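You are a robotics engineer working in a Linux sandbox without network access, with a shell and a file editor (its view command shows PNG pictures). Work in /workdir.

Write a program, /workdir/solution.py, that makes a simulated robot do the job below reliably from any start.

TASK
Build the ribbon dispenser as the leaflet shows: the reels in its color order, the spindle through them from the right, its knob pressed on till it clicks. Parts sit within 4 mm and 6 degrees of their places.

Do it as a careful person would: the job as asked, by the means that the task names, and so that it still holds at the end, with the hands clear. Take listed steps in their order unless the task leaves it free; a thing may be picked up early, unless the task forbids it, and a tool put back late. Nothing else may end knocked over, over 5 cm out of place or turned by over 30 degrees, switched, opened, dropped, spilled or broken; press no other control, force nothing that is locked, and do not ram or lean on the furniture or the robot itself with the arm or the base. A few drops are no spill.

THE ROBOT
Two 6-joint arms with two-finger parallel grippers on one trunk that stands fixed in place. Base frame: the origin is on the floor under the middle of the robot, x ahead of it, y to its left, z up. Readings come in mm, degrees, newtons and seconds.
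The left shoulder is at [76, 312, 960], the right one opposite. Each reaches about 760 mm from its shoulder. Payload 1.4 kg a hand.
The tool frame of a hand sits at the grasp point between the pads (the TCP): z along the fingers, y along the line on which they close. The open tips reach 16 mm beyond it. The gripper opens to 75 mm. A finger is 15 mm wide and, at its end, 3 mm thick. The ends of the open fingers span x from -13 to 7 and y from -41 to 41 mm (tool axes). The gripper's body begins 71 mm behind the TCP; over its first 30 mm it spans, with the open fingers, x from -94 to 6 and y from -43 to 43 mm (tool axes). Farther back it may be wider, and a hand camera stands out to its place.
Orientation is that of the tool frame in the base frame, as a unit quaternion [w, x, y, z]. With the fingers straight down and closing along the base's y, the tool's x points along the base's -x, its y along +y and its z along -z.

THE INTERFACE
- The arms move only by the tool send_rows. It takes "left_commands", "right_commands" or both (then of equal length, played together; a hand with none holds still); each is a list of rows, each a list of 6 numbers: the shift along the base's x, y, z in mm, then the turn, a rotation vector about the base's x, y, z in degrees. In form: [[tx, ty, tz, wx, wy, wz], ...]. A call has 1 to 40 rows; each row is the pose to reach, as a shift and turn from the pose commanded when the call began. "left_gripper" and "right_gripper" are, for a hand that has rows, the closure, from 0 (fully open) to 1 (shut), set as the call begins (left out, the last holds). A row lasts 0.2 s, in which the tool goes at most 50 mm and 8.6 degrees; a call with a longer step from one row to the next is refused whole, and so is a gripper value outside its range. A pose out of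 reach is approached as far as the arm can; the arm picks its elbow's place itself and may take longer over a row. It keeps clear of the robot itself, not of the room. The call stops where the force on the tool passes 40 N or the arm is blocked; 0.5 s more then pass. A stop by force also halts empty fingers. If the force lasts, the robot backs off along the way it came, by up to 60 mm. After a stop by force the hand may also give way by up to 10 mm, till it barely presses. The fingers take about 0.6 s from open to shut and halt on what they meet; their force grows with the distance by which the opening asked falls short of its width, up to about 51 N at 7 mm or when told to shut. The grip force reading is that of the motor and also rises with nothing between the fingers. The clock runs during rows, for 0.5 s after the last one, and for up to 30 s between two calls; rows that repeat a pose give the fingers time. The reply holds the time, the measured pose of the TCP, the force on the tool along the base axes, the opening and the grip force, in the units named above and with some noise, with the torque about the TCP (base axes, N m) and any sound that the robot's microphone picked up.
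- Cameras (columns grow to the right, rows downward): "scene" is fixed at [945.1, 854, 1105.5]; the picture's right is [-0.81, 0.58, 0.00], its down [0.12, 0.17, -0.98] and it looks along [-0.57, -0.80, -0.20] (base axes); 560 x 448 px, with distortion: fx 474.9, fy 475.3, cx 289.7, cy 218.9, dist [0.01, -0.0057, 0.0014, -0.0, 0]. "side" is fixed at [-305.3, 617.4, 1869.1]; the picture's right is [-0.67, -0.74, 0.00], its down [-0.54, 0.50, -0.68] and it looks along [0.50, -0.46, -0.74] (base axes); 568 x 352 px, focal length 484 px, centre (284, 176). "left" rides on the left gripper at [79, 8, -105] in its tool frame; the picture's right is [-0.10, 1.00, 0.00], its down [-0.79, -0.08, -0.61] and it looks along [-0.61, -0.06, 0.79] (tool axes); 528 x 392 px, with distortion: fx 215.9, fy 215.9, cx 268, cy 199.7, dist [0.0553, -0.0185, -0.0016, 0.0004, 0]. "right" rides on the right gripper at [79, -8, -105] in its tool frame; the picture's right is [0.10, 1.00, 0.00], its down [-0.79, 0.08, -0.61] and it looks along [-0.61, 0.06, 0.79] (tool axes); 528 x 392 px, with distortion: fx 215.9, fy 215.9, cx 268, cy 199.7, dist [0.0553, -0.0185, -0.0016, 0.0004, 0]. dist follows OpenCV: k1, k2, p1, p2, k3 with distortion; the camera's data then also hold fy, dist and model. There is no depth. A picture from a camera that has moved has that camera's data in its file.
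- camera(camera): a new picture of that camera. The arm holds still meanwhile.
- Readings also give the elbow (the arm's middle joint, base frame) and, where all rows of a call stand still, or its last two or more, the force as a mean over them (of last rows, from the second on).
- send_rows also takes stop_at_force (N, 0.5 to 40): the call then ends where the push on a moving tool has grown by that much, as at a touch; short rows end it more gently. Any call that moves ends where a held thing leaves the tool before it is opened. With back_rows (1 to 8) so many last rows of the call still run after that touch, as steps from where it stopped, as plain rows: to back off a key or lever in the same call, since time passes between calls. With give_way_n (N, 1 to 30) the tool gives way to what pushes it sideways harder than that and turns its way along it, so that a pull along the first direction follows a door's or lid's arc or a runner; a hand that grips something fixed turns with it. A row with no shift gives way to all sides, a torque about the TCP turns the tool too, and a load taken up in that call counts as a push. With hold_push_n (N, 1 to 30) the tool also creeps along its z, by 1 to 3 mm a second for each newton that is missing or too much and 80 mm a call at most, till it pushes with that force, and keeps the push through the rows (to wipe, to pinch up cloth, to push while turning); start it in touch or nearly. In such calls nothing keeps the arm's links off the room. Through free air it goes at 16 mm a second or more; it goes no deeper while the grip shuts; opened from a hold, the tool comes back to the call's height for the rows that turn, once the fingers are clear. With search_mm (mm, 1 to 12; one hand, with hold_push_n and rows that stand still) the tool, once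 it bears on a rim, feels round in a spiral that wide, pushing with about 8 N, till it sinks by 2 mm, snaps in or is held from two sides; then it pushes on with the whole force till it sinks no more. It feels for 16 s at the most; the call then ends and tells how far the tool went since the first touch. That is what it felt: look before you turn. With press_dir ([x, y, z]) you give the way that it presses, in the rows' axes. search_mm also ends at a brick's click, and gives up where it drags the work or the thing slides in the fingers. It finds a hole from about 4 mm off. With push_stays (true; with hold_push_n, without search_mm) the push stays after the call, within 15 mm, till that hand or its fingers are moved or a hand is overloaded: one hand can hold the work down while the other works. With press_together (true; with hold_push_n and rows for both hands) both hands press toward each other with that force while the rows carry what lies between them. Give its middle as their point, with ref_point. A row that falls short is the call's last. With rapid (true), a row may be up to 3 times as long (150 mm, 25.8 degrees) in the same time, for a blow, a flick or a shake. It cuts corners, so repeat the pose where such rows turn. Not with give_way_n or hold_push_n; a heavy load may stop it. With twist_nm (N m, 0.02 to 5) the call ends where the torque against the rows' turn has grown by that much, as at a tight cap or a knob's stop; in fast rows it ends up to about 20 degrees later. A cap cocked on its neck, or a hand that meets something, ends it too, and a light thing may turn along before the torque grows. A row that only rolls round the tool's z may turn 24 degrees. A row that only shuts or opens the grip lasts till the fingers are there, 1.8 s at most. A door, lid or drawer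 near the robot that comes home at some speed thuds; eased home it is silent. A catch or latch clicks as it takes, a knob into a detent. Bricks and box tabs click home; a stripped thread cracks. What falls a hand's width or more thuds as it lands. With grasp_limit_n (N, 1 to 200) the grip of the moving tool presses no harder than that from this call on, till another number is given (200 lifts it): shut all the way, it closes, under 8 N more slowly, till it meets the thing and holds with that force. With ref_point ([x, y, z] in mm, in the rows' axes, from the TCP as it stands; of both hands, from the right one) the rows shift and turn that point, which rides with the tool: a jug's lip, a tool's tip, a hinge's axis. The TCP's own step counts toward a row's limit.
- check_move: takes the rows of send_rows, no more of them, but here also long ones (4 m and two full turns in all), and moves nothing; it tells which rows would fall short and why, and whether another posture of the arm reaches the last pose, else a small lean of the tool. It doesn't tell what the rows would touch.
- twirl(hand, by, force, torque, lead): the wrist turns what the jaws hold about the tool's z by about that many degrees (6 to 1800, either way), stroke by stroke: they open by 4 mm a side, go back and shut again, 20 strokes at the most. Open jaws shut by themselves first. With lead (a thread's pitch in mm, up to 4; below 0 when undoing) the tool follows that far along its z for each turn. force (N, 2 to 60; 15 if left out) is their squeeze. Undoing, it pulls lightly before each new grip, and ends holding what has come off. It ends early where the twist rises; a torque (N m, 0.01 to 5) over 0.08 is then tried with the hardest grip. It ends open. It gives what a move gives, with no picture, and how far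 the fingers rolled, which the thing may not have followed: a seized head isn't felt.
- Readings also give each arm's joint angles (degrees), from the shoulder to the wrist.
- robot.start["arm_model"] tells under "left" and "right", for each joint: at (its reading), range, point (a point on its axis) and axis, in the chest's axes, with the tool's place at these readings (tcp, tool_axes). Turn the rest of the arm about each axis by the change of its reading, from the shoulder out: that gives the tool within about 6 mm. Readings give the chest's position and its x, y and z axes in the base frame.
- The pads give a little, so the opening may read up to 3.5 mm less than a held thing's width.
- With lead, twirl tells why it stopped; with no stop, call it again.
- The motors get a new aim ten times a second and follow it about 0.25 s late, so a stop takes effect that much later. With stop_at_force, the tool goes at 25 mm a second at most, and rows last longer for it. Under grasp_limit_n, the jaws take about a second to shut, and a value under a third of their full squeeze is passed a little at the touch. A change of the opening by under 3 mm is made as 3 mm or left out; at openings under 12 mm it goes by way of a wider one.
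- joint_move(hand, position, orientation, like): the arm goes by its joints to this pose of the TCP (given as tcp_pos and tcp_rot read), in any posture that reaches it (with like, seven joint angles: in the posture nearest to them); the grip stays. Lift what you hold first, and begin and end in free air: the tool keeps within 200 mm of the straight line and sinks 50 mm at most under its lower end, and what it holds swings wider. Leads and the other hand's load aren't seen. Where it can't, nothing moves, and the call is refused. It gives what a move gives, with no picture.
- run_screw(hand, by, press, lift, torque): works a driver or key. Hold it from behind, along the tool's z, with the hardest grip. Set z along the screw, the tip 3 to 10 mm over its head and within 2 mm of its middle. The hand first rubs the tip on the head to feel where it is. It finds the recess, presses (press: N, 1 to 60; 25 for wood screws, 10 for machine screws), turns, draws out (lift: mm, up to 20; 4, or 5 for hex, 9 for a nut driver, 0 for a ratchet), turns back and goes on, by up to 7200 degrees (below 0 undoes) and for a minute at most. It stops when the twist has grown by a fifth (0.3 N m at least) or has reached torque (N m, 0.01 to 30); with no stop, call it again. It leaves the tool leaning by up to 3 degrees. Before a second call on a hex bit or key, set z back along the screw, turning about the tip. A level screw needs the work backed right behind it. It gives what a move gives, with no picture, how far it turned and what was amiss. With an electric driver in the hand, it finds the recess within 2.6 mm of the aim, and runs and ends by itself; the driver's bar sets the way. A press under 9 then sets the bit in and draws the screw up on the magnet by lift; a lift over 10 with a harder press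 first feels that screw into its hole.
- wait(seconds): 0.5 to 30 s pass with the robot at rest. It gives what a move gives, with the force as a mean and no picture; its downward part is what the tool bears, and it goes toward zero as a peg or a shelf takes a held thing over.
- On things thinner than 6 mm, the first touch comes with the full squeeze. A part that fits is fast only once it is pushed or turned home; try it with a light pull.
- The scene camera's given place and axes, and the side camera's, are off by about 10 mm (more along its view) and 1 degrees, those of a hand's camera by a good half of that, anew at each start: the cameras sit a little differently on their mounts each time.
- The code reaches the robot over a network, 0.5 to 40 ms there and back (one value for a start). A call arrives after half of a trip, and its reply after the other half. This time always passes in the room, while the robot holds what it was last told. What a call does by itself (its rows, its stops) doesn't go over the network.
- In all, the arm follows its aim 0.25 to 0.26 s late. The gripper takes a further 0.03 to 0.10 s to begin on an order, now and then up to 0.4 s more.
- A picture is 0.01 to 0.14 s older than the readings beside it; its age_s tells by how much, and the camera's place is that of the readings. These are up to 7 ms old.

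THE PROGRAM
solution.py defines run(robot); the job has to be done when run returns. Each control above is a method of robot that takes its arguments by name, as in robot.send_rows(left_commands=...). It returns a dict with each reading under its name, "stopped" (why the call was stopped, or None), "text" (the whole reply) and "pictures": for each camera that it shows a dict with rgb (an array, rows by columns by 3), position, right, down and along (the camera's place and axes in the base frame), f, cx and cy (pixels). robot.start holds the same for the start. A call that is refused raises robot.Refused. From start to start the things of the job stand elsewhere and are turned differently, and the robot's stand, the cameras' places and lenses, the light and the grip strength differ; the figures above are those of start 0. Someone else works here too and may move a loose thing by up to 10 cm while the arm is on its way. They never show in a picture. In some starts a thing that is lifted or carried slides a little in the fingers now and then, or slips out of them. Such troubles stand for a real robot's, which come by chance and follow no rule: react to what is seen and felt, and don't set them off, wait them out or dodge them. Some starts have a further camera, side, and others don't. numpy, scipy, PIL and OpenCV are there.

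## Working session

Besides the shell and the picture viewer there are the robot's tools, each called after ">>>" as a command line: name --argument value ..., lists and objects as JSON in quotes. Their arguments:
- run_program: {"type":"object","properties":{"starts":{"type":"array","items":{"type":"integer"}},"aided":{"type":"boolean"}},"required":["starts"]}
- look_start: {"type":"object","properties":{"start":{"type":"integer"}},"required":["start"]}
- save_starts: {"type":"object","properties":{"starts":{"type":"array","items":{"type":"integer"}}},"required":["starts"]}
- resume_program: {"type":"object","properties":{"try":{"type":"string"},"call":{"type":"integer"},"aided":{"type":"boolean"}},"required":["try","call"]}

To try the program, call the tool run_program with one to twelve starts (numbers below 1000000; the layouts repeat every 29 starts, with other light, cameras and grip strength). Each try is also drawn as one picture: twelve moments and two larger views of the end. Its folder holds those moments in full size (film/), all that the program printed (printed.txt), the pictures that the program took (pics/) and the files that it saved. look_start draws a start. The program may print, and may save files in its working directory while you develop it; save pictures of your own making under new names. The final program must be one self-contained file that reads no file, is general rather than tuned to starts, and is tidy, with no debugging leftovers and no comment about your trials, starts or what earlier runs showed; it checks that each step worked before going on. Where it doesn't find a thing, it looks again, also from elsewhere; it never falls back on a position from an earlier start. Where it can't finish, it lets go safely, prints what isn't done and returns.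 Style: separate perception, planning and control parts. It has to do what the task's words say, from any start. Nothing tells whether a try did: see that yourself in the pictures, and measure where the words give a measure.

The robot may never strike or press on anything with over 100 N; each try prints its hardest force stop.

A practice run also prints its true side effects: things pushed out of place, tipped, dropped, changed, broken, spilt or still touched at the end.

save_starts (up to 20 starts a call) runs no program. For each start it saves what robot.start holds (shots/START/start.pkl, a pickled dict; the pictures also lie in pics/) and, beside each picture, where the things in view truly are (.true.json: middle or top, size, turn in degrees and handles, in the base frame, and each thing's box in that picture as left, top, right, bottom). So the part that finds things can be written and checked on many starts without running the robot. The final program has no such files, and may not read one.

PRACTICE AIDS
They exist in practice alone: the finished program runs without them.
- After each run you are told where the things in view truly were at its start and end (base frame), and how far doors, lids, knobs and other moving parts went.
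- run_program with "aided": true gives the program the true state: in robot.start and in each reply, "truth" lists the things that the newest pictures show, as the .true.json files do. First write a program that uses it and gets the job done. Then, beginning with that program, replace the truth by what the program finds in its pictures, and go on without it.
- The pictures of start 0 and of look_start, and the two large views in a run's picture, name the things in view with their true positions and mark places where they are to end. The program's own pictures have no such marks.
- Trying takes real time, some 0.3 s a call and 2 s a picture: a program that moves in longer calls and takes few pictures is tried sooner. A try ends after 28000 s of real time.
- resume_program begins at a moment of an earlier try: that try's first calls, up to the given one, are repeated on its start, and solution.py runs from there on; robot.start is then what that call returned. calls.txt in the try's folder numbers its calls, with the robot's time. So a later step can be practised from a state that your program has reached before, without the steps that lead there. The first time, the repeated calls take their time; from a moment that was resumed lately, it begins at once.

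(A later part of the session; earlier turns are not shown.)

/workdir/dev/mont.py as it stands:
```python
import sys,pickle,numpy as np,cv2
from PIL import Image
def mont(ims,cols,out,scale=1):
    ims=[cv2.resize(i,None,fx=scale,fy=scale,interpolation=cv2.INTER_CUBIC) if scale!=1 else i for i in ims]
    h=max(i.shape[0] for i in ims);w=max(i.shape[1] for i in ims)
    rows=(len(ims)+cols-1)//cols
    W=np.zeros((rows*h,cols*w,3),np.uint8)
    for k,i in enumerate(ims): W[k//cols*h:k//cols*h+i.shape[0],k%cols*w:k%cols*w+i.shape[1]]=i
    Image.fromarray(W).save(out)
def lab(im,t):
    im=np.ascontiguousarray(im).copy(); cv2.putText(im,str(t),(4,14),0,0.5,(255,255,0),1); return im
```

```bash
cd /workdir; cat src/a_geometry.py src/b_kinematics.py src/c_shapes.py
```

```text
import numpy as np
import cv2
from scipy.ndimage import gaussian_filter
from scipy.spatial import ConvexHull
from scipy.spatial.transform import Rotation

# ======================================================================================
# Geometry: poses are 4 x 4 matrices or stacks of them, lengths are mm and angles degrees.
# ======================================================================================

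EX, EY, EZ = np.eye(3)


def unit(v):
    v = np.asarray(v, float)
    return v / np.maximum(np.linalg.norm(v, axis=-1, keepdims=True), 1e-12)


def norm(v):
    return np.linalg.norm(v, axis=-1)


def rot(vector):
    """Rotation matrices of rotation vectors."""
    vector = np.asarray(vector, float)
    return Rotation.from_rotvec(np.radians(vector).reshape(-1, 3)).as_matrix().reshape(vector.shape + (3,))


def rotvec(T):
    return np.degrees(Rotation.from_matrix(T[..., :3, :3].reshape(-1, 3, 3)).as_rotvec()).reshape(T.shape[:-2] + (3,))


def pose(p=(0, 0, 0), R=np.eye(3)):
    p = np.asarray(p, float)
    T = np.zeros(np.broadcast_shapes(p.shape[:-1], R.shape[:-2]) + (4, 4))
    T[..., :3, :3], T[..., :3, 3], T[..., 3, 3] = R, p, 1
    return T


def turn(axis, angle):
    """Poses turned about an axis through the origin."""
    return pose(R=rot(np.multiply.outer(angle, axis)))


def origin(T):
    return T[..., :3, 3]


def inverse(T):
    R = np.swapaxes(T[..., :3, :3], -1, -2)
    return pose(-(R @ T[..., :3, 3:])[..., 0], R)


def apply(T, points):
    """Points carried by one pose, or by each of a stack."""
    moved = np.asarray(points, float) @ np.swapaxes(T[..., :3, :3], -1, -2)
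    return moved + (origin(T) if T.ndim == 2 else origin(T)[..., None, :])


def shifted(T, shift):
    return pose(origin(T) + shift, T[..., :3, :3])


def nudged(T, step):
    """The pose shifted by the step's first half and turned about its own origin by the second."""
    step = np.asarray(step, float)
    return pose(origin(T) + step[..., :3], rot(step[..., 3:]) @ T[..., :3, :3])


def difference(A, B):
    """The step that takes pose B to pose A."""
    return np.concatenate([origin(A) - origin(B), rotvec(A[..., :3, :3] @ np.swapaxes(B[..., :3, :3], -1, -2))], -1)


def angle_between(a, b):
    return np.degrees(np.arccos(np.clip((unit(a) * unit(b)).sum(-1), -1, 1)))


def turn_onto(a, b):
    """The smallest rotation that takes direction a to direction b."""
    axis = np.cross(unit(a), unit(b))
    if norm(axis) < 1e-9:
        axis = np.cross(a, EX if abs(unit(a)[0]) < 0.9 else EY)
    return rot(unit(axis) * angle_between(a, b))


def frame(z, y):
    """Axes with the given z and a y as near as possible to the given one."""
    x = unit(np.cross(y, z))
    z = np.broadcast_to(unit(z), x.shape)
    return np.stack([x, np.cross(z, x), z], -1)


def twist(point, axis, at):
    """How a pose whose origin is at a place shifts and turns for one degree about an axis through a point."""
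    return np.concatenate([np.radians(np.cross(axis, at - point)), axis + 0 * at], -1)


# ======================================================================================
# The arms' nominal kinematics, in the robot's base frame. side is 1 for left, -1 for right.
# ======================================================================================

SIDES = {"left": 1, "right": -1}
JOINT_RANGE = np.array([[-148, -88, 2, -88, 2, -118], [173, 118, 175, 88, 178, 118]], float)
UPPER_ARM, FOREARM, WRIST = 264.0, np.array([245.0, 0, 60]), 74.0
WRIST_TO_TOOL = pose([-44, 0, -166.3], np.diag([-1.0, 1, -1]))
LINK_MASSES = ((1.4, (0, 0, 132)), (1.0, (122, 0, 50)), (0.45, (0, 0, -55)), (0.4, (0, 0, -10)), (0.7, (-5, 0, -70)))


def joint_axes(side):
    return np.array([-side * EZ, EY, EY, EY, side * EX, side * EZ])


def chain(side, q):
    """The frames of the six joints and, last, of the tool."""
    offsets = ((60, 300 * side, 960), (20, 0, 0), (0, 0, UPPER_ARM), FOREARM, (0, 0, -WRIST), (0, 0, 0))
    angles = np.asarray(q, float) - [0, 0, 90, 90, 90, 0]
    frames = [np.eye(4)]
    for k, axis in enumerate(joint_axes(side)):
        frames.append(frames[-1] @ shifted(turn(axis, angles[..., k]), offsets[k]))
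    return np.stack(frames[1:] + [frames[-1] @ WRIST_TO_TOOL], -3)


def joint_lines(side, frames):
    """A point on each joint's axis, and its direction."""
    return origin(frames[..., :6, :, :]), (frames[..., :6, :3, :3] @ joint_axes(side)[:, :, None])[..., 0]


def joints_for(side, tool):
    """The joint angles for tool poses, and by how many degrees they stay within the arm's range and reach."""
    wrist = tool @ inverse(WRIST_TO_TOOL)
    place = origin(wrist) - [60, 300 * side, 960]
    swing = np.degrees(np.arctan2(place[..., 1], place[..., 0]))
    R = turn(EZ, -swing) @ wrist
    pitch = np.arctan2(R[..., 0, 2], R[..., 2, 2])
    lean = -np.degrees(np.arcsin(np.clip(R[..., 1, 2], -1, 1)))
    R = turn(EX, -lean) @ turn(EY, -np.degrees(pitch)) @ R
    roll = np.degrees(np.arctan2(R[..., 1, 0], R[..., 0, 0]))
    out, up = norm(place[..., :2]) - 20 + WRIST * np.sin(pitch), place[..., 2] + WRIST * np.cos(pitch)
    forearm = norm(FOREARM)
    cosine = (out ** 2 + up ** 2 - UPPER_ARM ** 2 - forearm ** 2) / (2 * UPPER_ARM * forearm)
    bend = np.arccos(np.clip(cosine, -1, 1))
    shoulder = np.degrees(np.arctan2(out, up) - np.arctan2(forearm * np.sin(bend), UPPER_ARM + forearm * np.cos(bend)))
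    elbow = np.degrees(bend + np.arctan2(FOREARM[2], FOREARM[0]))
    q = np.stack([-side * swing, shoulder, elbow, np.degrees(pitch) + 180 - shoulder - elbow, 90 + side * lean, side * roll], -1)
    return q, joint_room(q) - 100 * np.maximum(abs(cosine) - 1, 0)


def joint_room(q):
    """Degrees to the nearest end of a joint's range; a nearly straight elbow counts as one."""
    return np.minimum(np.minimum(q - JOINT_RANGE[0], JOINT_RANGE[1] - q).min(-1), (q[..., 2] - 26) / 2)


def weight_torques(side, q):
    """What the arm's own weight puts on each joint, in N m."""
    frames = chain(side, q)
    points, axes = joint_lines(side, frames)
    torques = np.zeros(np.shape(q))
    for link, (mass, middle) in enumerate(LINK_MASSES, 1):
        lever = apply(frames[..., link, :, :], [middle]) - points
        torques += (np.cross(lever, [0, 0, -9.81e-3 * mass]) * axes).sum(-1) * (np.arange(6) <= link)
    return torques


def read_joints(name, reply):
    """The joint angles of a reply, sharpened by its reading of the tool's pose."""
    q = np.delete(np.array(reply[name + "_joint angles"], float), 2)
    frames = chain(SIDES[name], q)
    read = pose(reply[name + "_tcp_pos"], Rotation.from_quat(np.roll(reply[name + "_tcp_rot"], -1)).as_matrix())
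    weights = np.repeat([10.0, 20.0], 3)
    J = twist(*joint_lines(SIDES[name], frames), origin(frames[6])).T * weights[:, None]
    return q + np.linalg.solve(J.T @ J + 625 * np.eye(6), J.T @ (weights * difference(read, frames[6])))


# ======================================================================================
# Shapes: things are unions of convex pieces. They serve for seeing and for keeping clear.
# ======================================================================================


def box(x, y, z):
    return np.array([(a, b, c) for a in x for b in y for c in z], float)


def circle(radius, z, count=32):
    a = np.arange(count) * 2 * np.pi / count
    return np.c_[radius * np.cos(a), radius * np.sin(a), np.full(count, float(z))]


def lathe(*rings, count=32):
    """The corners of a piece that is round about z, from pairs of radius and z."""
    return np.vstack([circle(radius, z, count) for radius, z in rings])


def rectangle(x, y, z):
    return box(x, y, [z])[[0, 1, 3, 2]]


def along(start, end, step):
    count = max(1, int(round(norm(end - start) / step)))
    return start + np.outer((np.arange(count) + 0.5) / count, end - start)


class Shape:
    """pieces: (corners, colour) of convex solids. marks: (closed line, outward normal) of holes and rings on their faces."""

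    EDGE_STEP = 2.5

    def __init__(self, pieces, marks=(), skin_step=6.0):
        self.planes, self.bounds, lines, skin = [], [], [], []
        for corners, colour in pieces:
            hull = ConvexHull(corners)
            self.planes.append(np.unique(np.round(hull.equations, 4), axis=0))
            self.bounds.append(np.array([corners.min(0), corners.max(0)]))
            lines += self._edges(hull)
            skin += [(point, normal, colour) for point, normal in self._skin(hull, skin_step)]
        for line, normal in marks:
            lines += [(a, b, normal, normal, False) for a, b in zip(line, np.roll(line, -1, 0))]
        self.corners = np.vstack([corners for corners, _ in pieces])
        self.low, self.high = self.corners.min(0), self.corners.max(0)
        samples = [(p, unit(b - a), left, right, smooth, min(norm(b - a), self.EDGE_STEP))
                   for a, b, left, right, smooth in lines for p in along(a, b, self.EDGE_STEP)]
        self.edge, self.tangent, self.left, self.right, self.smooth, self.length = map(np.array, zip(*samples))
        points, normals, colours = map(np.array, zip(*skin))
        outer = self.distance(points + 0.3 * normals) > 0
        self.skin, self.normal, self.colour = points[outer], normals[outer], colours[outer]
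        cloud = np.vstack([self.corners, self.edge[~self.smooth], self.skin])
        self.cloud = cloud[np.unique(np.round(cloud / skin_step), axis=0, return_index=True)[1]]

    @staticmethod
    def _edges(hull):
        normals = hull.equations[:, :3]
        for face, neighbours in enumerate(hull.neighbors):
            for k, other in enumerate(neighbours):
                bend = angle_between(normals[face], normals[other])
                if other > face and bend > 0.5:
                    yield *hull.points[np.delete(hull.simplices[face], k)], normals[face], normals[other], bend < 31

    @staticmethod
    def _skin(hull, step):
        random = np.random.default_rng(0)
        a, b, c = np.moveaxis(hull.points[hull.simplices], 1, 0)
        area = np.cumsum(norm(np.cross(b - a, c - a))) / 2
        faces = np.searchsorted(area, np.arange(0, area[-1], step ** 2))
        share = random.dirichlet([1, 1, 1], len(faces))
        return zip(np.einsum("nk,nkd->nd", share, hull.points[hull.simplices[faces]]), hull.equations[faces, :3])

    def distance(self, points, far=40.0):
        """A lower bound of each point's distance from the shape, up to far; below zero inside it."""
        flat = points.reshape(-1, 3)
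        result = np.full(len(flat), far)
        near = np.flatnonzero(np.maximum(self.low - flat, flat - self.high).max(1) < far)
        for planes, (low, high) in zip(self.planes, self.bounds):
            outside = np.maximum(low - flat[near], flat[near] - high)
            gap = np.where(outside.max(1) > 0, norm(np.maximum(outside, 0)), -far)
            closer = gap < result[near]
            rows = near[closer]
            gap = np.maximum(gap[closer], (flat[rows] @ planes[:, :3].T + planes[:, 3]).max(1))
            result[rows] = np.minimum(result[rows], gap)
        return result.reshape(points.shape[:-1])

    def hides(self, eye, points, margin):
        """Which points lie in or behind the shape, grown by a margin, as seen from the eye."""
        hidden = np.zeros(len(points), bool)
        sight = points - eye
        middle = (self.low + self.high) / 2 - eye
        nearest = np.clip(sight @ middle / (sight ** 2).sum(1), 0, 1)
        rows = np.flatnonzero(norm(sight * nearest[:, None] - middle) < norm(self.high - self.low) / 2 + 2 * abs(margin))
        for planes in self.planes if len(rows) else ():
            rate = sight[rows] @ planes[:, :3].T
            cut = (margin - planes[:, :3] @ eye - planes[:, 3]) / np.where(abs(rate) < 1e-9, 1e-9, rate)
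            enter, leave = np.where(rate < -1e-9, cut, 0).max(1), np.where(rate < -1e-9, 1, cut).min(1)
            hidden[rows] |= np.maximum(enter, 0) < np.minimum(leave, 1)
        return hidden

    def outline(self, eye):
        """Which of the edge points show as lines from the eye."""
        sight = unit(eye - self.edge)
        left, right = (sight * self.left).sum(1), (sight * self.right).sum(1)
        shown = np.flatnonzero(np.where(self.smooth, left * right < 0, np.maximum(left, right) > 0.03))
        return shown[~self.hides(eye, self.edge[shown], -0.25)]


def mirrored(corners):
    return corners * [1, -1, 1]


def finger_section(z, back, front, thickness):
    return box([back, front], [0, thickness], [z])


FINGER_SECTIONS = [finger_section(*s) for s in ((16, -4, 6, 3), (-10, -28, 6.5, 7), (-38, -54, 7, 18), (-55, -90, 7.5, 25), (-68, -90, 7.5, 25))]
FINGER_PIECES = [np.vstack(FINGER_SECTIONS[k:k + 2]) for k in range(4)]
FINGERS = {1: Shape([(piece, "hand") for piece in FINGER_PIECES], skin_step=8),
           -1: Shape([(mirrored(piece), "hand") for piece in FINGER_PIECES], skin_step=8)}
PALM = Shape([(box([-94, 8], [-45, 45], [-92, -62]), "hand"), (lathe((36, -92), (36, -150), count=12) - 44 * EX, "hand")], skin_step=16)
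CAMERA_HOUSING = Shape([(box([-10, 70], [-14, 14], [-125, -95]), "hand"), (box([62, 104], [-28, 28], [-135, -90]), "hand")], skin_step=14)


def hand_shapes(tool, opening, camera=True):
    fingers = [(FINGERS[s], tool @ pose(s * opening / 2 * EY)) for s in (1, -1)]
    return fingers + [(PALM, tool)] + [(CAMERA_HOUSING, tool)] * camera


# The kit. Round parts have z along their axis; the others have the axes that they end up with.
SLOT_Y, PLATE_TOP, AXLE_HEIGHT, RAIL_HEIGHT = 82.0, 21.0, 53.0, 99.0
POCKET_Y = (56.0, 28.0, 0.0, -28.0, -56.0)
REEL_COLOURS = ("red", "yellow", "blue", "pink", "green")
ACROSS = turn(EX, -90)

BASE = Shape([(box([-40, 40], [-105, 105], [0, PLATE_TOP]), "wood"), (box([-31.5, 31.5], [-71.5, 71.5], [PLATE_TOP, 42]), "wood")],
             [(rectangle([-15.5, 15.5], [y - 6, y + 6], PLATE_TOP), EZ) for y in (SLOT_Y, -SLOT_Y)])
POST = Shape([(np.vstack([box([-26, 26], [-6, 6], [-32, 22]), box([-17, 17], [-6, 6], [40])]), "wood"),
              (box([-15, 15], [-5.5, 5.5], [-48, -32]), "wood"), (lathe((4, 40), (4, 48), (2.5, 52), count=16), "wood")],
             [(apply(ACROSS, circle(4.5, 6, 16)), EY), (apply(ACROSS, circle(6, -6, 16)), -EY)])
RAIL = Shape([(box([-15, 15], [-100, 100], [-6, 6]), "wood")],
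             [(circle(4.5, 6 * s, 16) + y * EY, s * EZ) for s in (1, -1) for y in (SLOT_Y, -SLOT_Y)])
KNOB = Shape([(lathe((12, -10), (12, 10)), "brown")], skin_step=4)
SPINDLE = Shape([(lathe((12, -10), (12, 10)), "brown"), (lathe((4, 10), (4, 192), (2.5, 198.5), count=16), "steel")], skin_step=4)
REELS = {colour: Shape([(lathe((28, -11), (28, 11), count=48), colour)],
                       [(circle(radius, 11 * s), s * EZ) for s in (1, -1) for radius in (8, 14, 24)]) for colour in REEL_COLOURS}
```

```bash
cd /workdir; cat src/d_picture.py src/e_fitting.py src/f_calibration.py
```

```text
# ======================================================================================
# Perception: pictures, and where their camera stands over the board
#
# The board frame has its origin in the middle of the cutting mat's face, x away from the
# robot, y to its left and z up. The mat's grid gives each picture's true pose in it.
# ======================================================================================

GRID = 20.0
GRID_HALF = np.array([140.0, 400.0])
BOLD_LINE = (2, 0)
MAT_HALF = np.array([154.0, 414.0])
SQUARES = np.arange(-15, 16)


class Picture:
    """An image with its lens, the pose that the robot reads for it and its pose over the board."""

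    def __init__(self, data):
        self.rgb = np.asarray(data["rgb"])
        self.height, self.width = self.rgb.shape[:2]
        u, _, v = np.linalg.svd(np.array([data["right"], data["down"], data["along"]], float).T)
        self.read_pose = pose(data["position"], u @ v)
        self.K = np.array([[data["f"], 0, data["cx"]], [0, data.get("fy", data["f"]), data["cy"]], [0, 0, 1]], float)
        self.dist = np.array(data.get("dist", np.zeros(5)), float)
        self.pose = None
        self.located = False
        self.hands = []
        self.smooth = cv2.GaussianBlur(self.rgb.astype(np.float32), (0, 0), 0.6)
        smooth = np.log(cv2.GaussianBlur(self.rgb.astype(np.float32), (0, 0), 1.2) + 4)
        over_red, over_blue = smooth[..., 1] - smooth[..., 0], smooth[..., 1] - smooth[..., 2]
        self.mat = (over_red > 0.17) & (over_blue > -0.1) & (over_blue < 0.2 + 0.3 * over_red)

    def pixels(self, points):
        """Where points given in the camera's own frame fall in the image."""
        z = np.maximum(points[..., 2], 1e-3)
        x, y = points[..., 0] / z, points[..., 1] / z
        k1, k2, p1, p2, k3 = self.dist
        r = np.minimum(x * x + y * y, 3.0)
        gain = 1 + r * (k1 + r * (k2 + r * k3))
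        u = x * gain + 2 * p1 * x * y + p2 * (r + 2 * x * x)
        v = y * gain + p1 * (r + 2 * y * y) + 2 * p2 * x * y
        return np.stack([self.K[0, 0] * u + self.K[0, 2], self.K[1, 1] * v + self.K[1, 2]], -1)

    def project(self, points):
        return self.pixels(apply(inverse(self.pose), points))

    def rays(self, uv):
        """Unit rays through pixels, in the camera's own frame."""
        uv = np.asarray(uv, float)
        if uv.size == 0:
            return np.zeros((0, 3))
        flat = cv2.undistortPointsIter(uv.reshape(-1, 1, 2), self.K, self.dist, None, None, (3, 12, 1e-6))
        return unit(np.concatenate([flat.reshape(uv.shape), np.ones(uv.shape[:-1] + (1,))], -1))

    def on_plane(self, uv, z=0.0):
        d = self.rays(uv) @ self.pose[:3, :3].T
        return self.pose[:3, 3] + d * ((z - self.pose[2, 3]) / np.minimum(d[..., 2], -1e-3))[..., None]

    def inside(self, uv, margin=2):
        u, v = uv[..., 0], uv[..., 1]
        return (u >= margin) & (u <= self.width - 1 - margin) & (v >= margin) & (v <= self.height - 1 - margin)

    def lookup(self, image, uv):
        u = np.clip(np.rint(uv[..., 0]), 0, self.width - 1).astype(int)
        return image[np.clip(np.rint(uv[..., 1]), 0, self.height - 1).astype(int), u]

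    def sample(self, image, uv):
        """Bilinear samples of an image at a 2-D array of pixels."""
        uv = np.clip(uv, -1e4, 1e4).astype(np.float32)
        return cv2.remap(image, uv[..., 0], uv[..., 1], cv2.INTER_LINEAR, borderMode=cv2.BORDER_REPLICATE)


class GridLines:
    """The points of a picture that lie on the mat's grid lines, and the camera pose that explains them."""

    def __init__(self, picture):
        self.picture = picture
        mask = cv2.erode(picture.mat.astype(np.uint8), np.ones((5, 5), np.uint8)) > 0
        mask[:3] = mask[-3:] = mask[:, :3] = mask[:, -3:] = False
        grey = np.log(picture.rgb.astype(np.float32).mean(2) + 12)
        gx, gy, xx, yy, xy = (gaussian_filter(grey, 1.0, order=o) for o in ((0, 1), (1, 0), (0, 2), (2, 0), (1, 1)))
        bend = (xx + yy) / 2 - np.hypot((xx - yy) / 2, xy)
        across = 0.5 * np.arctan2(-2 * gaussian_filter(xy, 1.2), -gaussian_filter(xx - yy, 1.2))
        nx, ny = np.cos(across), np.sin(across)
        offset = -(gx * nx + gy * ny) / np.minimum(bend, -1e-6)
        noise = 1.48 * np.median(np.abs(xy[mask])) if mask.any() else 1.0
        keep = mask & (bend < -3 * noise) & (abs(offset * nx) <= 0.55) & (abs(offset * ny) <= 0.55)
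        _, labels, stats, _ = cv2.connectedComponentsWithStats(keep.astype(np.uint8))
        keep &= stats[labels, cv2.CC_STAT_AREA] >= 4
        v, u = np.nonzero(keep)
        uv, normal = np.c_[u + (offset * nx)[keep], v + (offset * ny)[keep]], np.c_[nx[keep], ny[keep]]
        self.strength = -bend[keep]
        self.ray = picture.rays(uv)
        self.beside = picture.rays(uv + normal)
        self.plane = unit(np.cross(self.ray, picture.rays(uv + normal[:, ::-1] * [-1, 1])))

    def _sorted(self, T, every=1):
        """Points sharp enough to use: index, the coordinate that their line fixes, and mm per pixel."""
        R = T[:3, :3]
        d, e, m = self.ray[::every] @ R.T, self.beside[::every] @ R.T, abs(self.plane[::every] @ R.T)
        axis = (m[:, 0] < m[:, 1]).astype(int)
        rows = np.arange(len(d))
        step = e[rows, axis] / np.minimum(e[:, 2], -1e-3) - d[rows, axis] / np.minimum(d[:, 2], -1e-3)
        coarse = np.maximum(abs(step) * T[2, 3], 0.05)
        use = (d[:, 2] < -0.15) & (m[rows, 1 - axis] < 0.3) & (coarse < 3.5)
        return rows[use] * every, axis[use], coarse[use]

    def refine(self, T, tolerances, every=1):
        """Pulls the pose onto the nearest lines. Gives it with the number and share of points that fit and its spread."""
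        index, axis, coarse = self._sorted(T, every)
        if len(index) < 60:
            return T, 0, 0.0, np.full(6, 99.0)
        rows = np.arange(len(index))
        for tolerance in tolerances:
            d = self.ray[index] @ T[:3, :3].T
            reach = d * (T[2, 3] / -np.minimum(d[:, 2], -0.05))[:, None]
            place = (T[:3, 3] + reach)[rows, axis]
            miss = (place - GRID * np.round(place / GRID)) / coarse
            slope = np.eye(3)[axis]
            slope[:, 2] = -d[rows, axis] / np.minimum(d[:, 2], -0.05)
            J = np.c_[slope, np.radians(np.cross(reach, slope))] / coarse[:, None]
            weight = 1 / (1 + (miss / tolerance) ** 2) ** 2
            H = J.T @ (J * weight[:, None]) + np.eye(6) * 0.01
            T = nudged(T, -np.linalg.solve(H, J.T @ (weight * miss)))
        fits = abs(miss) < 0.8
        return T, int(fits.sum()) * every, float(fits.mean()), 0.35 * np.sqrt(np.diag(np.linalg.inv(H)))

    def lock(self, T, lean):
        """Searches leans and heights round the pose for the one under which the lines come out evenly spaced."""
        index, axis, coarse = self._sorted(T)
        if len(index) < 150:
            return []
        near = np.argsort(coarse)[:max(150, int(0.6 * len(index)))]
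        near = near[::max(1, len(near) // 500)]
        index, axis = index[near], axis[near]
        rows = np.arange(len(index))
        heights = T[2, 3] + np.arange(-8 * lean, 8 * lean, 1.5)
        found = []
        for a in np.arange(-lean, lean + 0.1, 1.5):
            for b in np.arange(-lean, lean + 0.1, 1.5):
                R = rot([a, b, 0]) @ T[:3, :3]
                m = self.plane[index] @ R.T
                R = rot(-EZ * np.degrees(np.angle(np.sum(np.exp(4j * np.arctan2(m[:, 1], m[:, 0]))))) / 4) @ R
                d = self.ray[index] @ R.T
                waves = np.exp(2j * np.pi / GRID * heights[:, None] * (d[rows, axis] / -np.minimum(d[:, 2], -0.05)))
                sums = np.stack([waves[:, axis == k].sum(1) for k in (0, 1)], 1)
                best = np.argmax(abs(sums).sum(1))
                xy = -np.angle(sums[best]) * GRID / (2 * np.pi)
                xy += GRID * np.round((T[:2, 3] - xy) / GRID)
                found.append((abs(sums[best]).sum(), pose([*xy, heights[best]], R)))
        found.sort(key=lambda f: -f[0])
        return [f[1] for f in found[:6]]

    def square_costs(self, T):
        """How ill the mat's rim and bold lines fit if a pose that fits the grid is shifted by SQUARES along x or y."""
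        picture = self.picture
        index, axis, coarse = self._sorted(T)
        d = self.ray[index] @ T[:3, :3].T
        place = (T[:3, 3] + d * (T[2, 3] / -d[:, 2])[:, None])[:, :2]
        v, u = np.mgrid[2:picture.height:4, 2:picture.width:4].reshape(2, -1)
        d = picture.rays(np.c_[u, v]) @ T[:3, :3].T
        steep = d[:, 2] < -0.28
        floor = (T[:3, 3] + d[steep] * (T[2, 3] / -d[steep, 2:]))[:, :2]
        green = floor[cv2.erode(picture.mat.astype(np.uint8), np.ones((5, 5), np.uint8))[v, u][steep] > 0]
        costs = []
        for k in (0, 1):
            mine = (axis == k) & (coarse < 2.2)
            line = np.round(place[mine, k] / GRID).astype(int)
            strength = np.log(self.strength[index][mine])
            strength = strength - (np.median(strength) if len(strength) else 0)
            bold = [strength[line % 5 == r].sum() / ((line % 5 == r).sum() + 30) for r in range(5)]
            costs.append([150 * np.mean(abs(green[:, k] + s * GRID) > MAT_HALF[k] + 2)
                          + 150 * np.mean(abs(place[:, k] + s * GRID) > GRID_HALF[k] + 3)
                          - 15 * bold[(BOLD_LINE[k] - s) % 5] for s in SQUARES])
        return np.array(costs)


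def locate(picture, guess, lean=3.0):
    """Sets the picture's pose over the board from the grid; of the poses whole squares apart, the one nearest the guess."""
    lines = GridLines(picture)
    tight = (1.0, 0.7, 0.6, 0.5, 0.5)
    T, count, share, sigma = lines.refine(guess, (4, 3, 2, 1.5, 1.2) + tight)
    if share < 0.75:
        tries = [lines.refine(start, (2, 2, 1.5, 1.2) + tight, every=3) for start in lines.lock(guess, lean)]
        if tries:
            T, count, share, sigma = lines.refine(max(tries, key=lambda t: t[2])[0], tight)
    picture.located = count >= 250 and share >= 0.7 and max(sigma[:3]) < 0.8
    squares = np.round((origin(guess) - origin(T)) / GRID) * [1, 1, 0]
    picture.pose = shifted(T, GRID * squares) if picture.located else guess
    picture.grid_fit = (count, share, sigma)
    return lines


def in_sight(picture, points, others):
    """Which points of the board frame the picture shows, with the hands and other things in the way."""
    local = apply(inverse(picture.pose), points)
    shown = (local[:, 2] > 20) & (norm(local[:, :2]) < 1.7 * local[:, 2]) & picture.inside(picture.pixels(local), 4)
    for shape, T in list(others) + picture.hands:
        if shown.any():
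            back = inverse(T)
            shown[shown] = ~shape.hides(apply(back, origin(picture.pose)), apply(back, points[shown]), 1.5)
    return shown


class EdgeSearch:
    """The lines that a shape should show in a picture, and the picture's edges found across each of them."""

    STEP = 0.5

    def __init__(self, picture, shape, T, others, reach):
        rows = shape.outline(apply(inverse(T), origin(picture.pose)))
        rows = rows[in_sight(picture, apply(T, shape.edge[rows]), others)]
        points = apply(T, shape.edge[rows])
        self.uv = picture.project(points)
        gradient = np.stack([picture.project(points + 0.1 * axis) - self.uv for axis in np.eye(3)], -1) * 10
        tangent = (gradient @ (shape.tangent[rows] @ T[:3, :3].T)[:, :, None])[..., 0]
        self.weight = np.minimum(norm(tangent) * shape.length[rows] / 3, 1)
        tangent = unit(tangent)
        self.across = tangent[:, ::-1] * [1, -1]
        slope = (self.across[:, None] @ gradient)[:, 0]
        self.jacobian = np.c_[slope, np.radians(np.cross(points - origin(T), slope))]
        steps = np.arange(-reach - 1.5, reach + 1.6, self.STEP)
        self.offset = self.strength = np.zeros((0, len(steps) - 4))
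        if len(rows):
            self._find_edges(picture, steps, tangent)

    def _find_edges(self, picture, steps, tangent):
        line = self.uv[:, None] + steps[:, None] * self.across[:, None]
        profile = sum(picture.sample(picture.smooth, line + k * tangent[:, None]) for k in (-1.2, 0, 1.2)) / 3
        change = norm(profile[:, 2:] - profile[:, :-2])
        before, at, after = change[:, :-2], change[:, 1:-1], change[:, 2:]
        peak = (at > before) & (at >= after)
        self.offset = steps[2:-2] + peak * self.STEP * (after - before) / (2 * np.maximum(2 * at - before - after, 1e-6))
        contrast = at / (norm(profile[:, 2:-2]) + 40)
        self.strength = peak * contrast ** 2 / (contrast ** 2 + 0.08 ** 2)

    def pull(self, step, blur):
        """For the shape moved by a small step: how surely each line point has an edge near it, and how far off that is."""
        miss = self.offset - (self.jacobian @ step)[:, None]
        vote = self.strength * np.exp(-0.5 * (miss / blur) ** 2)
        total = vote.sum(1)
        return self.weight * total / (total + 0.15), (vote * miss).sum(1) / np.maximum(total, 1e-9)


def stiffness(spread, axes=np.eye(3)):
    """The information matrix of a pose known to these spreads along and about the given axes."""
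    both = np.kron(np.eye(2), axes[:3, :3])
    return both @ np.diag(1 / np.square(np.asarray(spread, float))) @ both.T


class Fit:
    """A shape's pose as the edges in some pictures give it, from a start near it and a prior belief."""

    def __init__(self, shape, start, pictures, others, prior, blurs=(3, 2, 1.2, 0.7), anchor=None):
        self.pose, anchor = start, start if anchor is None else anchor
        for blur in blurs:
            searches = [EdgeSearch(picture, shape, self.pose, others, np.ceil(2 * blur + 1)) for picture in pictures]
            J = np.vstack([search.jacobian for search in searches])
            step, away = np.zeros(6), difference(self.pose, anchor)
            for _ in range(6):
                weight, miss = np.hstack([search.pull(step, blur) for search in searches])
                self.information = J.T @ (J * weight[:, None]) / max(blur, 1) ** 2 + prior
                step += np.linalg.solve(self.information, J.T @ (weight * miss) / max(blur, 1) ** 2 - prior @ (away + step))
            self.pose = nudged(self.pose, step)
        self.seen = sum(search.weight.sum() for search in searches)
        self.support = weight.sum() / max(self.seen, 1)
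        self.spread = np.sqrt(np.diag(np.linalg.inv(self.information)))


def nominal_mount(side):
    """A hand camera's pose in its tool frame, as the robot's data sheet has it."""
    return pose([79.4, 7.6 * side, -105], frame([-0.6095, -0.0598 * side, 0.7905], [-0.7868, -0.0772 * side, -0.6124]))


class ArmModel:
    """Where an arm's camera and fingers truly are over the board for its joint readings, learnt from located pictures.

    The unknowns are the robot's stand, the camera's mount, and each joint's offset, sag under weight and play.
    """

    PRIOR = np.array([[300, 300, 60, 1, 1, 3], [5, 5, 5, 0.7, 0.7, 0.7], [2, 2, 2, 4, 2, 2], [0.5] * 6, [0.2] * 6], float)
    NOISE = np.repeat([0.4, 0.1], 3)

    def __init__(self, side, stand):
        self.side, self.first_stand = side, stand
        self.values = np.zeros((5, 6))
        self.samples = []
        self.local = (np.zeros(6), np.zeros(6))
        self.tool_in_camera = None
        self._derive()

    def _derive(self):
        self.stand = nudged(np.eye(4), self.values[0]) @ self.first_stand
        self.mount = nominal_mount(self.side) @ nudged(np.eye(4), self.values[1])

    def _joint_error(self, q, way):
        return self.values[2] + self.values[3] * weight_torques(self.side, q) + self.values[4] * way

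    def _near_error(self, q, way):
        """The joints' error, with what the newest picture left unexplained for postures near its own."""
        at, rest = self.local
        return self._joint_error(q, way) + rest * np.exp(-((q - at) ** 2).sum(-1, keepdims=True) / 800)

    def _correction(self):
        return np.eye(4) if self.tool_in_camera is None else self.mount @ self.tool_in_camera

    def frames(self, q, way=0):
        """The true frames of the joints and, last, of the tool."""
        frames = self.stand @ chain(self.side, q + self._near_error(q, way))
        frames[..., 6, :, :] = frames[..., 6, :, :] @ self._correction()
        return frames

    def camera_on_tool(self):
        return inverse(self._correction()) @ self.mount

    def joints_for(self, tool, way=0):
        """The readings at which the tool truly has these poses, and the joints' room there."""
        true, room = joints_for(self.side, inverse(self.stand) @ tool @ inverse(self._correction()))
        q = true - self._near_error(true - self._joint_error(true, way), way)
        return q, np.minimum(room, joint_room(q))

    def _jacobian(self, q, way):
        frames = self.stand @ chain(self.side, q + self._joint_error(q, way))
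        camera = frames[:, 6] @ self.mount
        at, own = origin(camera)[:, None], np.swapaxes(camera[:, :3, :3], 1, 2)
        joints = twist(*joint_lines(self.side, frames), at)
        board = np.broadcast_to(np.eye(3), own.shape)
        columns = [np.concatenate([board, 0 * board], -1), twist(0 * at, board, at), np.concatenate([own, 0 * own], -1),
                   twist(at, own, at + 0 * own), joints, joints * weight_torques(self.side, q)[..., None], joints * way[..., None]]
        return camera, np.swapaxes(np.concatenate(columns, 1), 1, 2)

    def learn(self, q, way, camera):
        self.samples = [s for s in self.samples if abs(s[0] - q).max() > 2 or abs(s[1] - way).max() > 0.5][-120:] + [(q, way, camera)]
        self.refit()
        self.anchor(q, way, camera)

    def refit(self):
        q, way, seen = map(np.array, zip(*self.samples))
        prior = 1 / self.PRIOR.ravel()
        for round_ in range(4):
            camera, J = self._jacobian(q, way)
            miss = difference(seen, camera) / self.NOISE
            trust = (1 + (miss ** 2).mean(1) / 9 * (round_ > 1)) ** -0.5
            A = np.vstack([(J / self.NOISE[:, None] * trust[:, None, None]).reshape(-1, 30), np.diag(prior)])
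            b = np.r_[(miss * trust[:, None]).ravel(), -prior * self.values.ravel()]
            self.values = self.values + np.linalg.lstsq(A, b, rcond=None)[0].reshape(5, 6)
            self._derive()

    def anchor(self, q, way, camera):
        """Makes the model agree with one picture exactly."""
        true = joints_for(self.side, inverse(self.stand) @ camera @ inverse(self.mount))[0]
        self.local = (q, true - q - self._joint_error(q, way))

    def shift_board(self, shift):
        self.first_stand = shifted(self.first_stand, shift)
        self.samples = [(q, way, shifted(camera, shift)) for q, way, camera in self.samples]
        self.refit()
```

```bash
cd /workdir; cat dev/lib.py dev/rig0.py; cat solution.py
```

```text
import glob,pickle,sys,time,os
sys.path.insert(0,'/workdir/dev')
for _f in sorted(glob.glob('/workdir/src/*.py')): exec(compile(open(_f).read(),_f,'exec'))
from mont import mont,lab
from plot import plot
np.set_printoptions(precision=2,suppress=True,linewidth=170)
def overlay(p,items,scale=3,box=None,gamma=.6,others=(),flip=True):
    im=(255*(p.rgb/255.)**gamma).astype(np.uint8); im=cv2.resize(im,None,fx=scale,fy=scale,interpolation=cv2.INTER_CUBIC); U=[]
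    for k,(shape,T) in enumerate(items):
        rows=shape.outline(apply(inverse(T),origin(p.pose))); pts=apply(T,shape.edge[rows]); pts=pts[in_sight(p,pts,others)]
        uv=p.project(pts); U.append(uv)
        for u in uv: cv2.circle(im,tuple(int(x) for x in np.rint(((u+.5)*scale-.5)*16)),14,[(255,0,255),(0,255,255),(255,255,0),(255,0,0)][k%4],-1,cv2.LINE_AA,4)
    if box=='auto' or isinstance(box,int):
        U=np.vstack(U) if len(np.vstack(U)) else np.array([[264,196.]]); c=(U.min(0)+U.max(0))/2; r=(U.max(0)-U.min(0))/2+15 if box=='auto' else np.array([box,box])
        box=[int(max(x,0)) for x in(c[0]-r[0],c[0]+r[0],c[1]-r[1],c[1]+r[1])]
    if box: im=im[box[2]*scale:box[3]*scale,box[0]*scale:box[1]*scale]
    return im[::-1,::-1] if flip else im
from lib import *
NOMINAL_STAND=pose([-490,40,-749])
def aimed(p,yaw=0,tilt=0,lean=0,roll=0):
    return shifted(turn(EZ,yaw)@turn(EY,-tilt)@turn(EX,lean)@turn(EZ,roll)@turn(EY,180),p)
LOG=[];PICS=[]
class Arm:
    BIAS=np.array([0,-.1,-.3,-.1,0,0])
    def __init__(self,rig,name):
        self.rig,self.name,self.side=rig,name,SIDES[name]; self.model=ArmModel(self.side,NOMINAL_STAND)
        self.q=None; self.way=np.zeros(6); self.read(rig.robot.start); self.aim=self.q.copy(); self.extra=np.zeros((2,6))
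    def read(self,r):
        q=read_joints(self.name,r)
        if self.q is not None: self.way=np.clip(self.way+(q-self.q)/.17,-1,1)
        self.q=q; self.opening=r[self.name+'_opening']; self.force=np.array(r[self.name+'_contact_force'])
    def tool(self): return self.model.frames(self.q,self.way)[6]
    def band(self,q):
        return np.array([.3,.9,1.1,1.1,.95,.9])+np.array([0,.1,.03,0,0,0])*abs(weight_torques(self.side,q))
    def send(self,cmds,tag='',**kw):
        C=[self.aim]
        for c in cmds:
            d=difference(*chain(self.side,np.array([c,C[-1]]))[:,6]); n=int(max(norm(d[:3])/42,norm(d[3:])/7.6))+1
            C+=[C[-1]+(c-C[-1])*(i+1)/n for i in range(n)]
        C=np.array(C[1:]); q0=self.q
        for i in range(0,len(C),40):
            c=C[i:i+40]; rows=difference(chain(self.side,c)[:,6],chain(self.side,self.aim)[6])
            r=self.rig.robot.send_rows(**{self.name+'_commands':rows.tolist()},**kw); self.aim=c[-1]; self.rig.read(r)
            if r['stopped']: print(tag,'STOP',r['stopped']); break
        LOG.append((tag,self.name,C,q0,self.q,{k:v for k,v in r.items() if k not in('pictures','truth')}))
        return r
    def follow(self,path,tag='',hold=2,relax=True,**kw):
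        path=np.array(path); step=np.diff(np.vstack([self.q,path]),axis=0)
        way=np.clip(step/.03,-1,1)*(np.ptp(np.vstack([self.q,path]),axis=0)>.08)
        c=path+self.BIAS+way*self.band(path)
        return self.send(list(c)+[c[-1]]*hold+[path[-1]+self.BIAS]*relax,tag,**kw)
    def go(self,q,tag='',speed=25,**kw):
        d=difference(*chain(self.side,np.array([q,self.q]))[:,6]); n=int(max(norm(d[:3])/speed,abs(q-self.q).max()/(speed/5))*1.4)+2
        s=(1-np.cos(np.arange(1,n+1)/n*np.pi))/2
        return self.follow(self.q+np.outer(s,q-self.q),tag,**kw)
    def to(self,T,tag='',**kw):
        q,room=self.model.joints_for(T); assert room>0,(tag,q,room); return self.go(q,tag,**kw)
    def line(self,T,tag='',speed=8,**kw):
        T0=self.tool(); d=difference(T,T0); n=int(max(norm(d[:3])/speed,norm(d[3:])/3))+1
        q,room=self.model.joints_for(nudged(T0,np.outer(np.arange(1,n+1)/n,d)),self.way); assert room.min()>0,(tag,q,room); return self.follow(q,tag,**kw)
    def grip(self,opening,tag='',**kw):
        return self.send([self.aim]*4,tag,**{self.name+'_gripper':1-opening/75},**kw)
    def look(self,tag='',learn=True,lean=3):
        d=self.rig.robot.camera(camera=self.name)['pictures'][self.name]
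        p=Picture(d); guess=self.tool()@self.model.camera_on_tool(); L=locate(p,guess,lean)
        if p.located and not self.model.samples:
            c=L.square_costs(p.pose)+.5*(SQUARES*20/100)**2; p.pose=shifted(p.pose,np.r_[SQUARES[c.argmin(1)]*20,0])
        print(tag,self.name,p.located,p.grid_fit[0],'%.2f'%p.grid_fit[1],difference(p.pose,guess),SQUARES[L.square_costs(p.pose).argmin(1)] if p.located else '')
        if p.located: (self.model.learn if learn else self.model.anchor)(self.q,self.way,p.pose)
        PICS.append(dict(tag=tag,name=self.name,data=d,pose=p.pose,located=p.located,q=self.q,aim=self.aim,way=self.way,opening=self.opening,tools={a.name:(a.tool(),a.opening) for a in self.rig.arms}))
        return p
    def settle(self,T,tag='',tol=1.,n=4):
        for i in range(n):
            self.look(tag); e=difference(T,self.tool()); print('   err',e)
            if norm(e[:3])<tol: break
            self.follow([self.model.joints_for(T,self.way)[0]],tag+'_inch',hold=2)
SURVEY=((340,280,1000,0,15,0),(400,300,960,10,30,25),(400,200,930,-15,35,0),(420,130,920,-40,35,0),(430,150,920,0,45,0),(430,230,930,-20,10,-40),(430,260,930,-20,10,45),(400,300,930,-60,30,0),(340,280,1000,0,15,0))
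class Rig:
    def __init__(self,robot):
        self.robot=robot; self.arms=[Arm(self,n) for n in SIDES]; self.left,self.right=self.arms
    def read(self,r):
        for a in self.arms: a.read(r)
    def survey_q(self,a,k):
        x,y,z,yaw,tilt,roll=SURVEY[k]; s=a.side
        return joints_for(s,aimed([x,y*s,z],yaw*s,tilt,0,roll*s))[0]
    def calibrate(self):
        for a in self.arms: a.go(self.survey_q(a,0))
        for a in self.arms:
            for k in range(len(SURVEY)):
                if k: a.go(self.survey_q(a,k))
                a.look('cal',lean=7.5 if k<2 else 3)
            print(a.model.values)
    def home(self,a): a.go(self.survey_q(a,0))
    def dump(self): pickle.dump((LOG,PICS,{a.name:a.model.values for a in self.arms}),open('log.pkl','wb'))
def camera_aim(a,eye,target,off=15):
    "tool pose for a camera at eye that sees target off the fingers"
    z=unit(np.subtract(target,eye)); C=pose(eye,frame(z,EZ))@turn(EX,-off)
    return C@inverse(a.model.camera_on_tool())
import sys
sys.path.insert(0,'/workdir/dev')
from rig0 import *
def run(robot):
    rig=Rig(robot)
    try: go(rig,robot)
    finally: rig.dump()
HO=[-60,0,150]
GR=aimed(HO,45,30)
def handover():
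    # reel pose when held by the right hand with tilt 30
    reel=GR@inverse(aimed([0,0,3],0,30))
    return reel
def go(rig,robot):
    L,R=rig.arms; rig.calibrate(); rng=np.random.default_rng(0)
    import re
    PR=[]
    def probe(a,via,T):
        T0=chain(a.side,a.aim)[6]
        t=robot.check_move(**{a.name+'_commands':[difference(v,T0).tolist() for v in via+[T]]})['text']
        PR.append((a.name,via[-1],T,t,L.aim.copy(),R.aim.copy(),L.opening,R.opening)); print(origin(via[-1]),origin(T),t[:230])
    for y in(-60,-200,-325,-480):
        for z in(770,810,850,900):
            for yaw,tilt,roll in((0,10,0),(0,35,0),(0,10,80)):
                probe(R,[aimed([400,y,z],yaw,tilt,0,roll)],aimed([120,y,z],yaw,tilt,0,roll))
    for x in(200,230,260): 
        for roll in(0,40,-40): probe(R,[aimed([x,-325,1000],0,10,0,roll)],aimed([x,-325,760],0,10,0,roll))
    for g in(75,20):
      R.grip(g); L.grip(g)
      for yaw,tilt,roll in((60,50,0),(0,30,0)):
        R.go(joints_for(-1,aimed([380,0,930],yaw,tilt,0,roll))[0])
        for yaw,tilt,roll in((-60,50,0),(-60,50,80),(0,30,0),(-40,20,0)):
            for d in([0,0,0],[0,0,40],[-40,0,0]):
                probe(L,[aimed(np.add([380,250,930],d),yaw,tilt,0,roll)],aimed(np.add([380,-30,930],d),yaw,tilt,0,roll))
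    pickle.dump(PR,open('probe.pkl','wb')); L.grip(75); R.grip(75); rig.home(R)
    # knob
    G=aimed([-137,-233,17],70,5); R.to(shifted(G,[0,0,60])); R.look('knob'); R.line(G); R.settle(G,'knob',1.5,2); R.grip(0); R.look('knob',False); print(R.opening)
    R.line(shifted(G,[0,0,80])); R.to(aimed([-60,-60,150],70,75)); R.look('knob')
    for yaw,tilt,p in((-70,45,[-30,30,175]),(-80,40,[-50,20,185])):
        L.to(aimed(p,yaw,tilt)); L.look('knob')
    rig.home(L); R.to(shifted(G,[0,0,60])); R.line(shifted(G,[0,0,1])); R.grip(75); R.line(shifted(G,[0,0,80]))
    # reel
    c=np.array([-12,-197,11.]); G=aimed(c+[0,0,8],20,30); R.to(shifted(G,[0,0,60])); R.look('reel'); R.line(G); R.settle(G,'reel',1.5,2); R.grip(0,grasp_limit_n=20); R.grip(0); R.look('reel',False); print(R.opening)
    held=inverse(R.tool())@shifted(turn(EZ,20),c)
    R.line(shifted(G,[0,0,100])); R.to(aimed([-60,0,170],60,65,0,0)); R.look('ho'); reel=R.tool()@held
    best=[]
    for az in range(-80,81,10):
      for s in(1,-1):
        z=-(reel@turn(EZ,az))[:3,0]; G=pose(origin(reel)-z*27,frame(z,s*reel[:3,2])); q,room=L.model.joints_for(G)
        pts=np.vstack([apply(P,sh.cloud) for sh,P in hand_shapes(G,45)]); gap=min(sh.distance(apply(inverse(P),pts)).min() for sh,P in hand_shapes(R.tool(),56))
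        best.append((min(room,15)+2*min(gap,8),az,s,room,gap,G))
    best.sort(key=lambda b:-b[0]); print([b[:5] for b in best[:4]]); G=best[0][-1]
    L.grip(45); L.to(G@pose([0,0,-70])); L.look('ho'); R.look('ho'); L.line(G@pose([0,0,-25])); L.settle(G@pose([0,0,-25]),'ho',1.5,2); r=L.line(G,speed=4); print(r['text']); L.settle(G,'ho',1.5,2); R.look('ho')
    L.grip(0); L.look('ho',False); R.grip(75); R.line(R.tool()@pose([0,0,-70])); L.look('ho'); R.look('ho'); print(L.opening)
```

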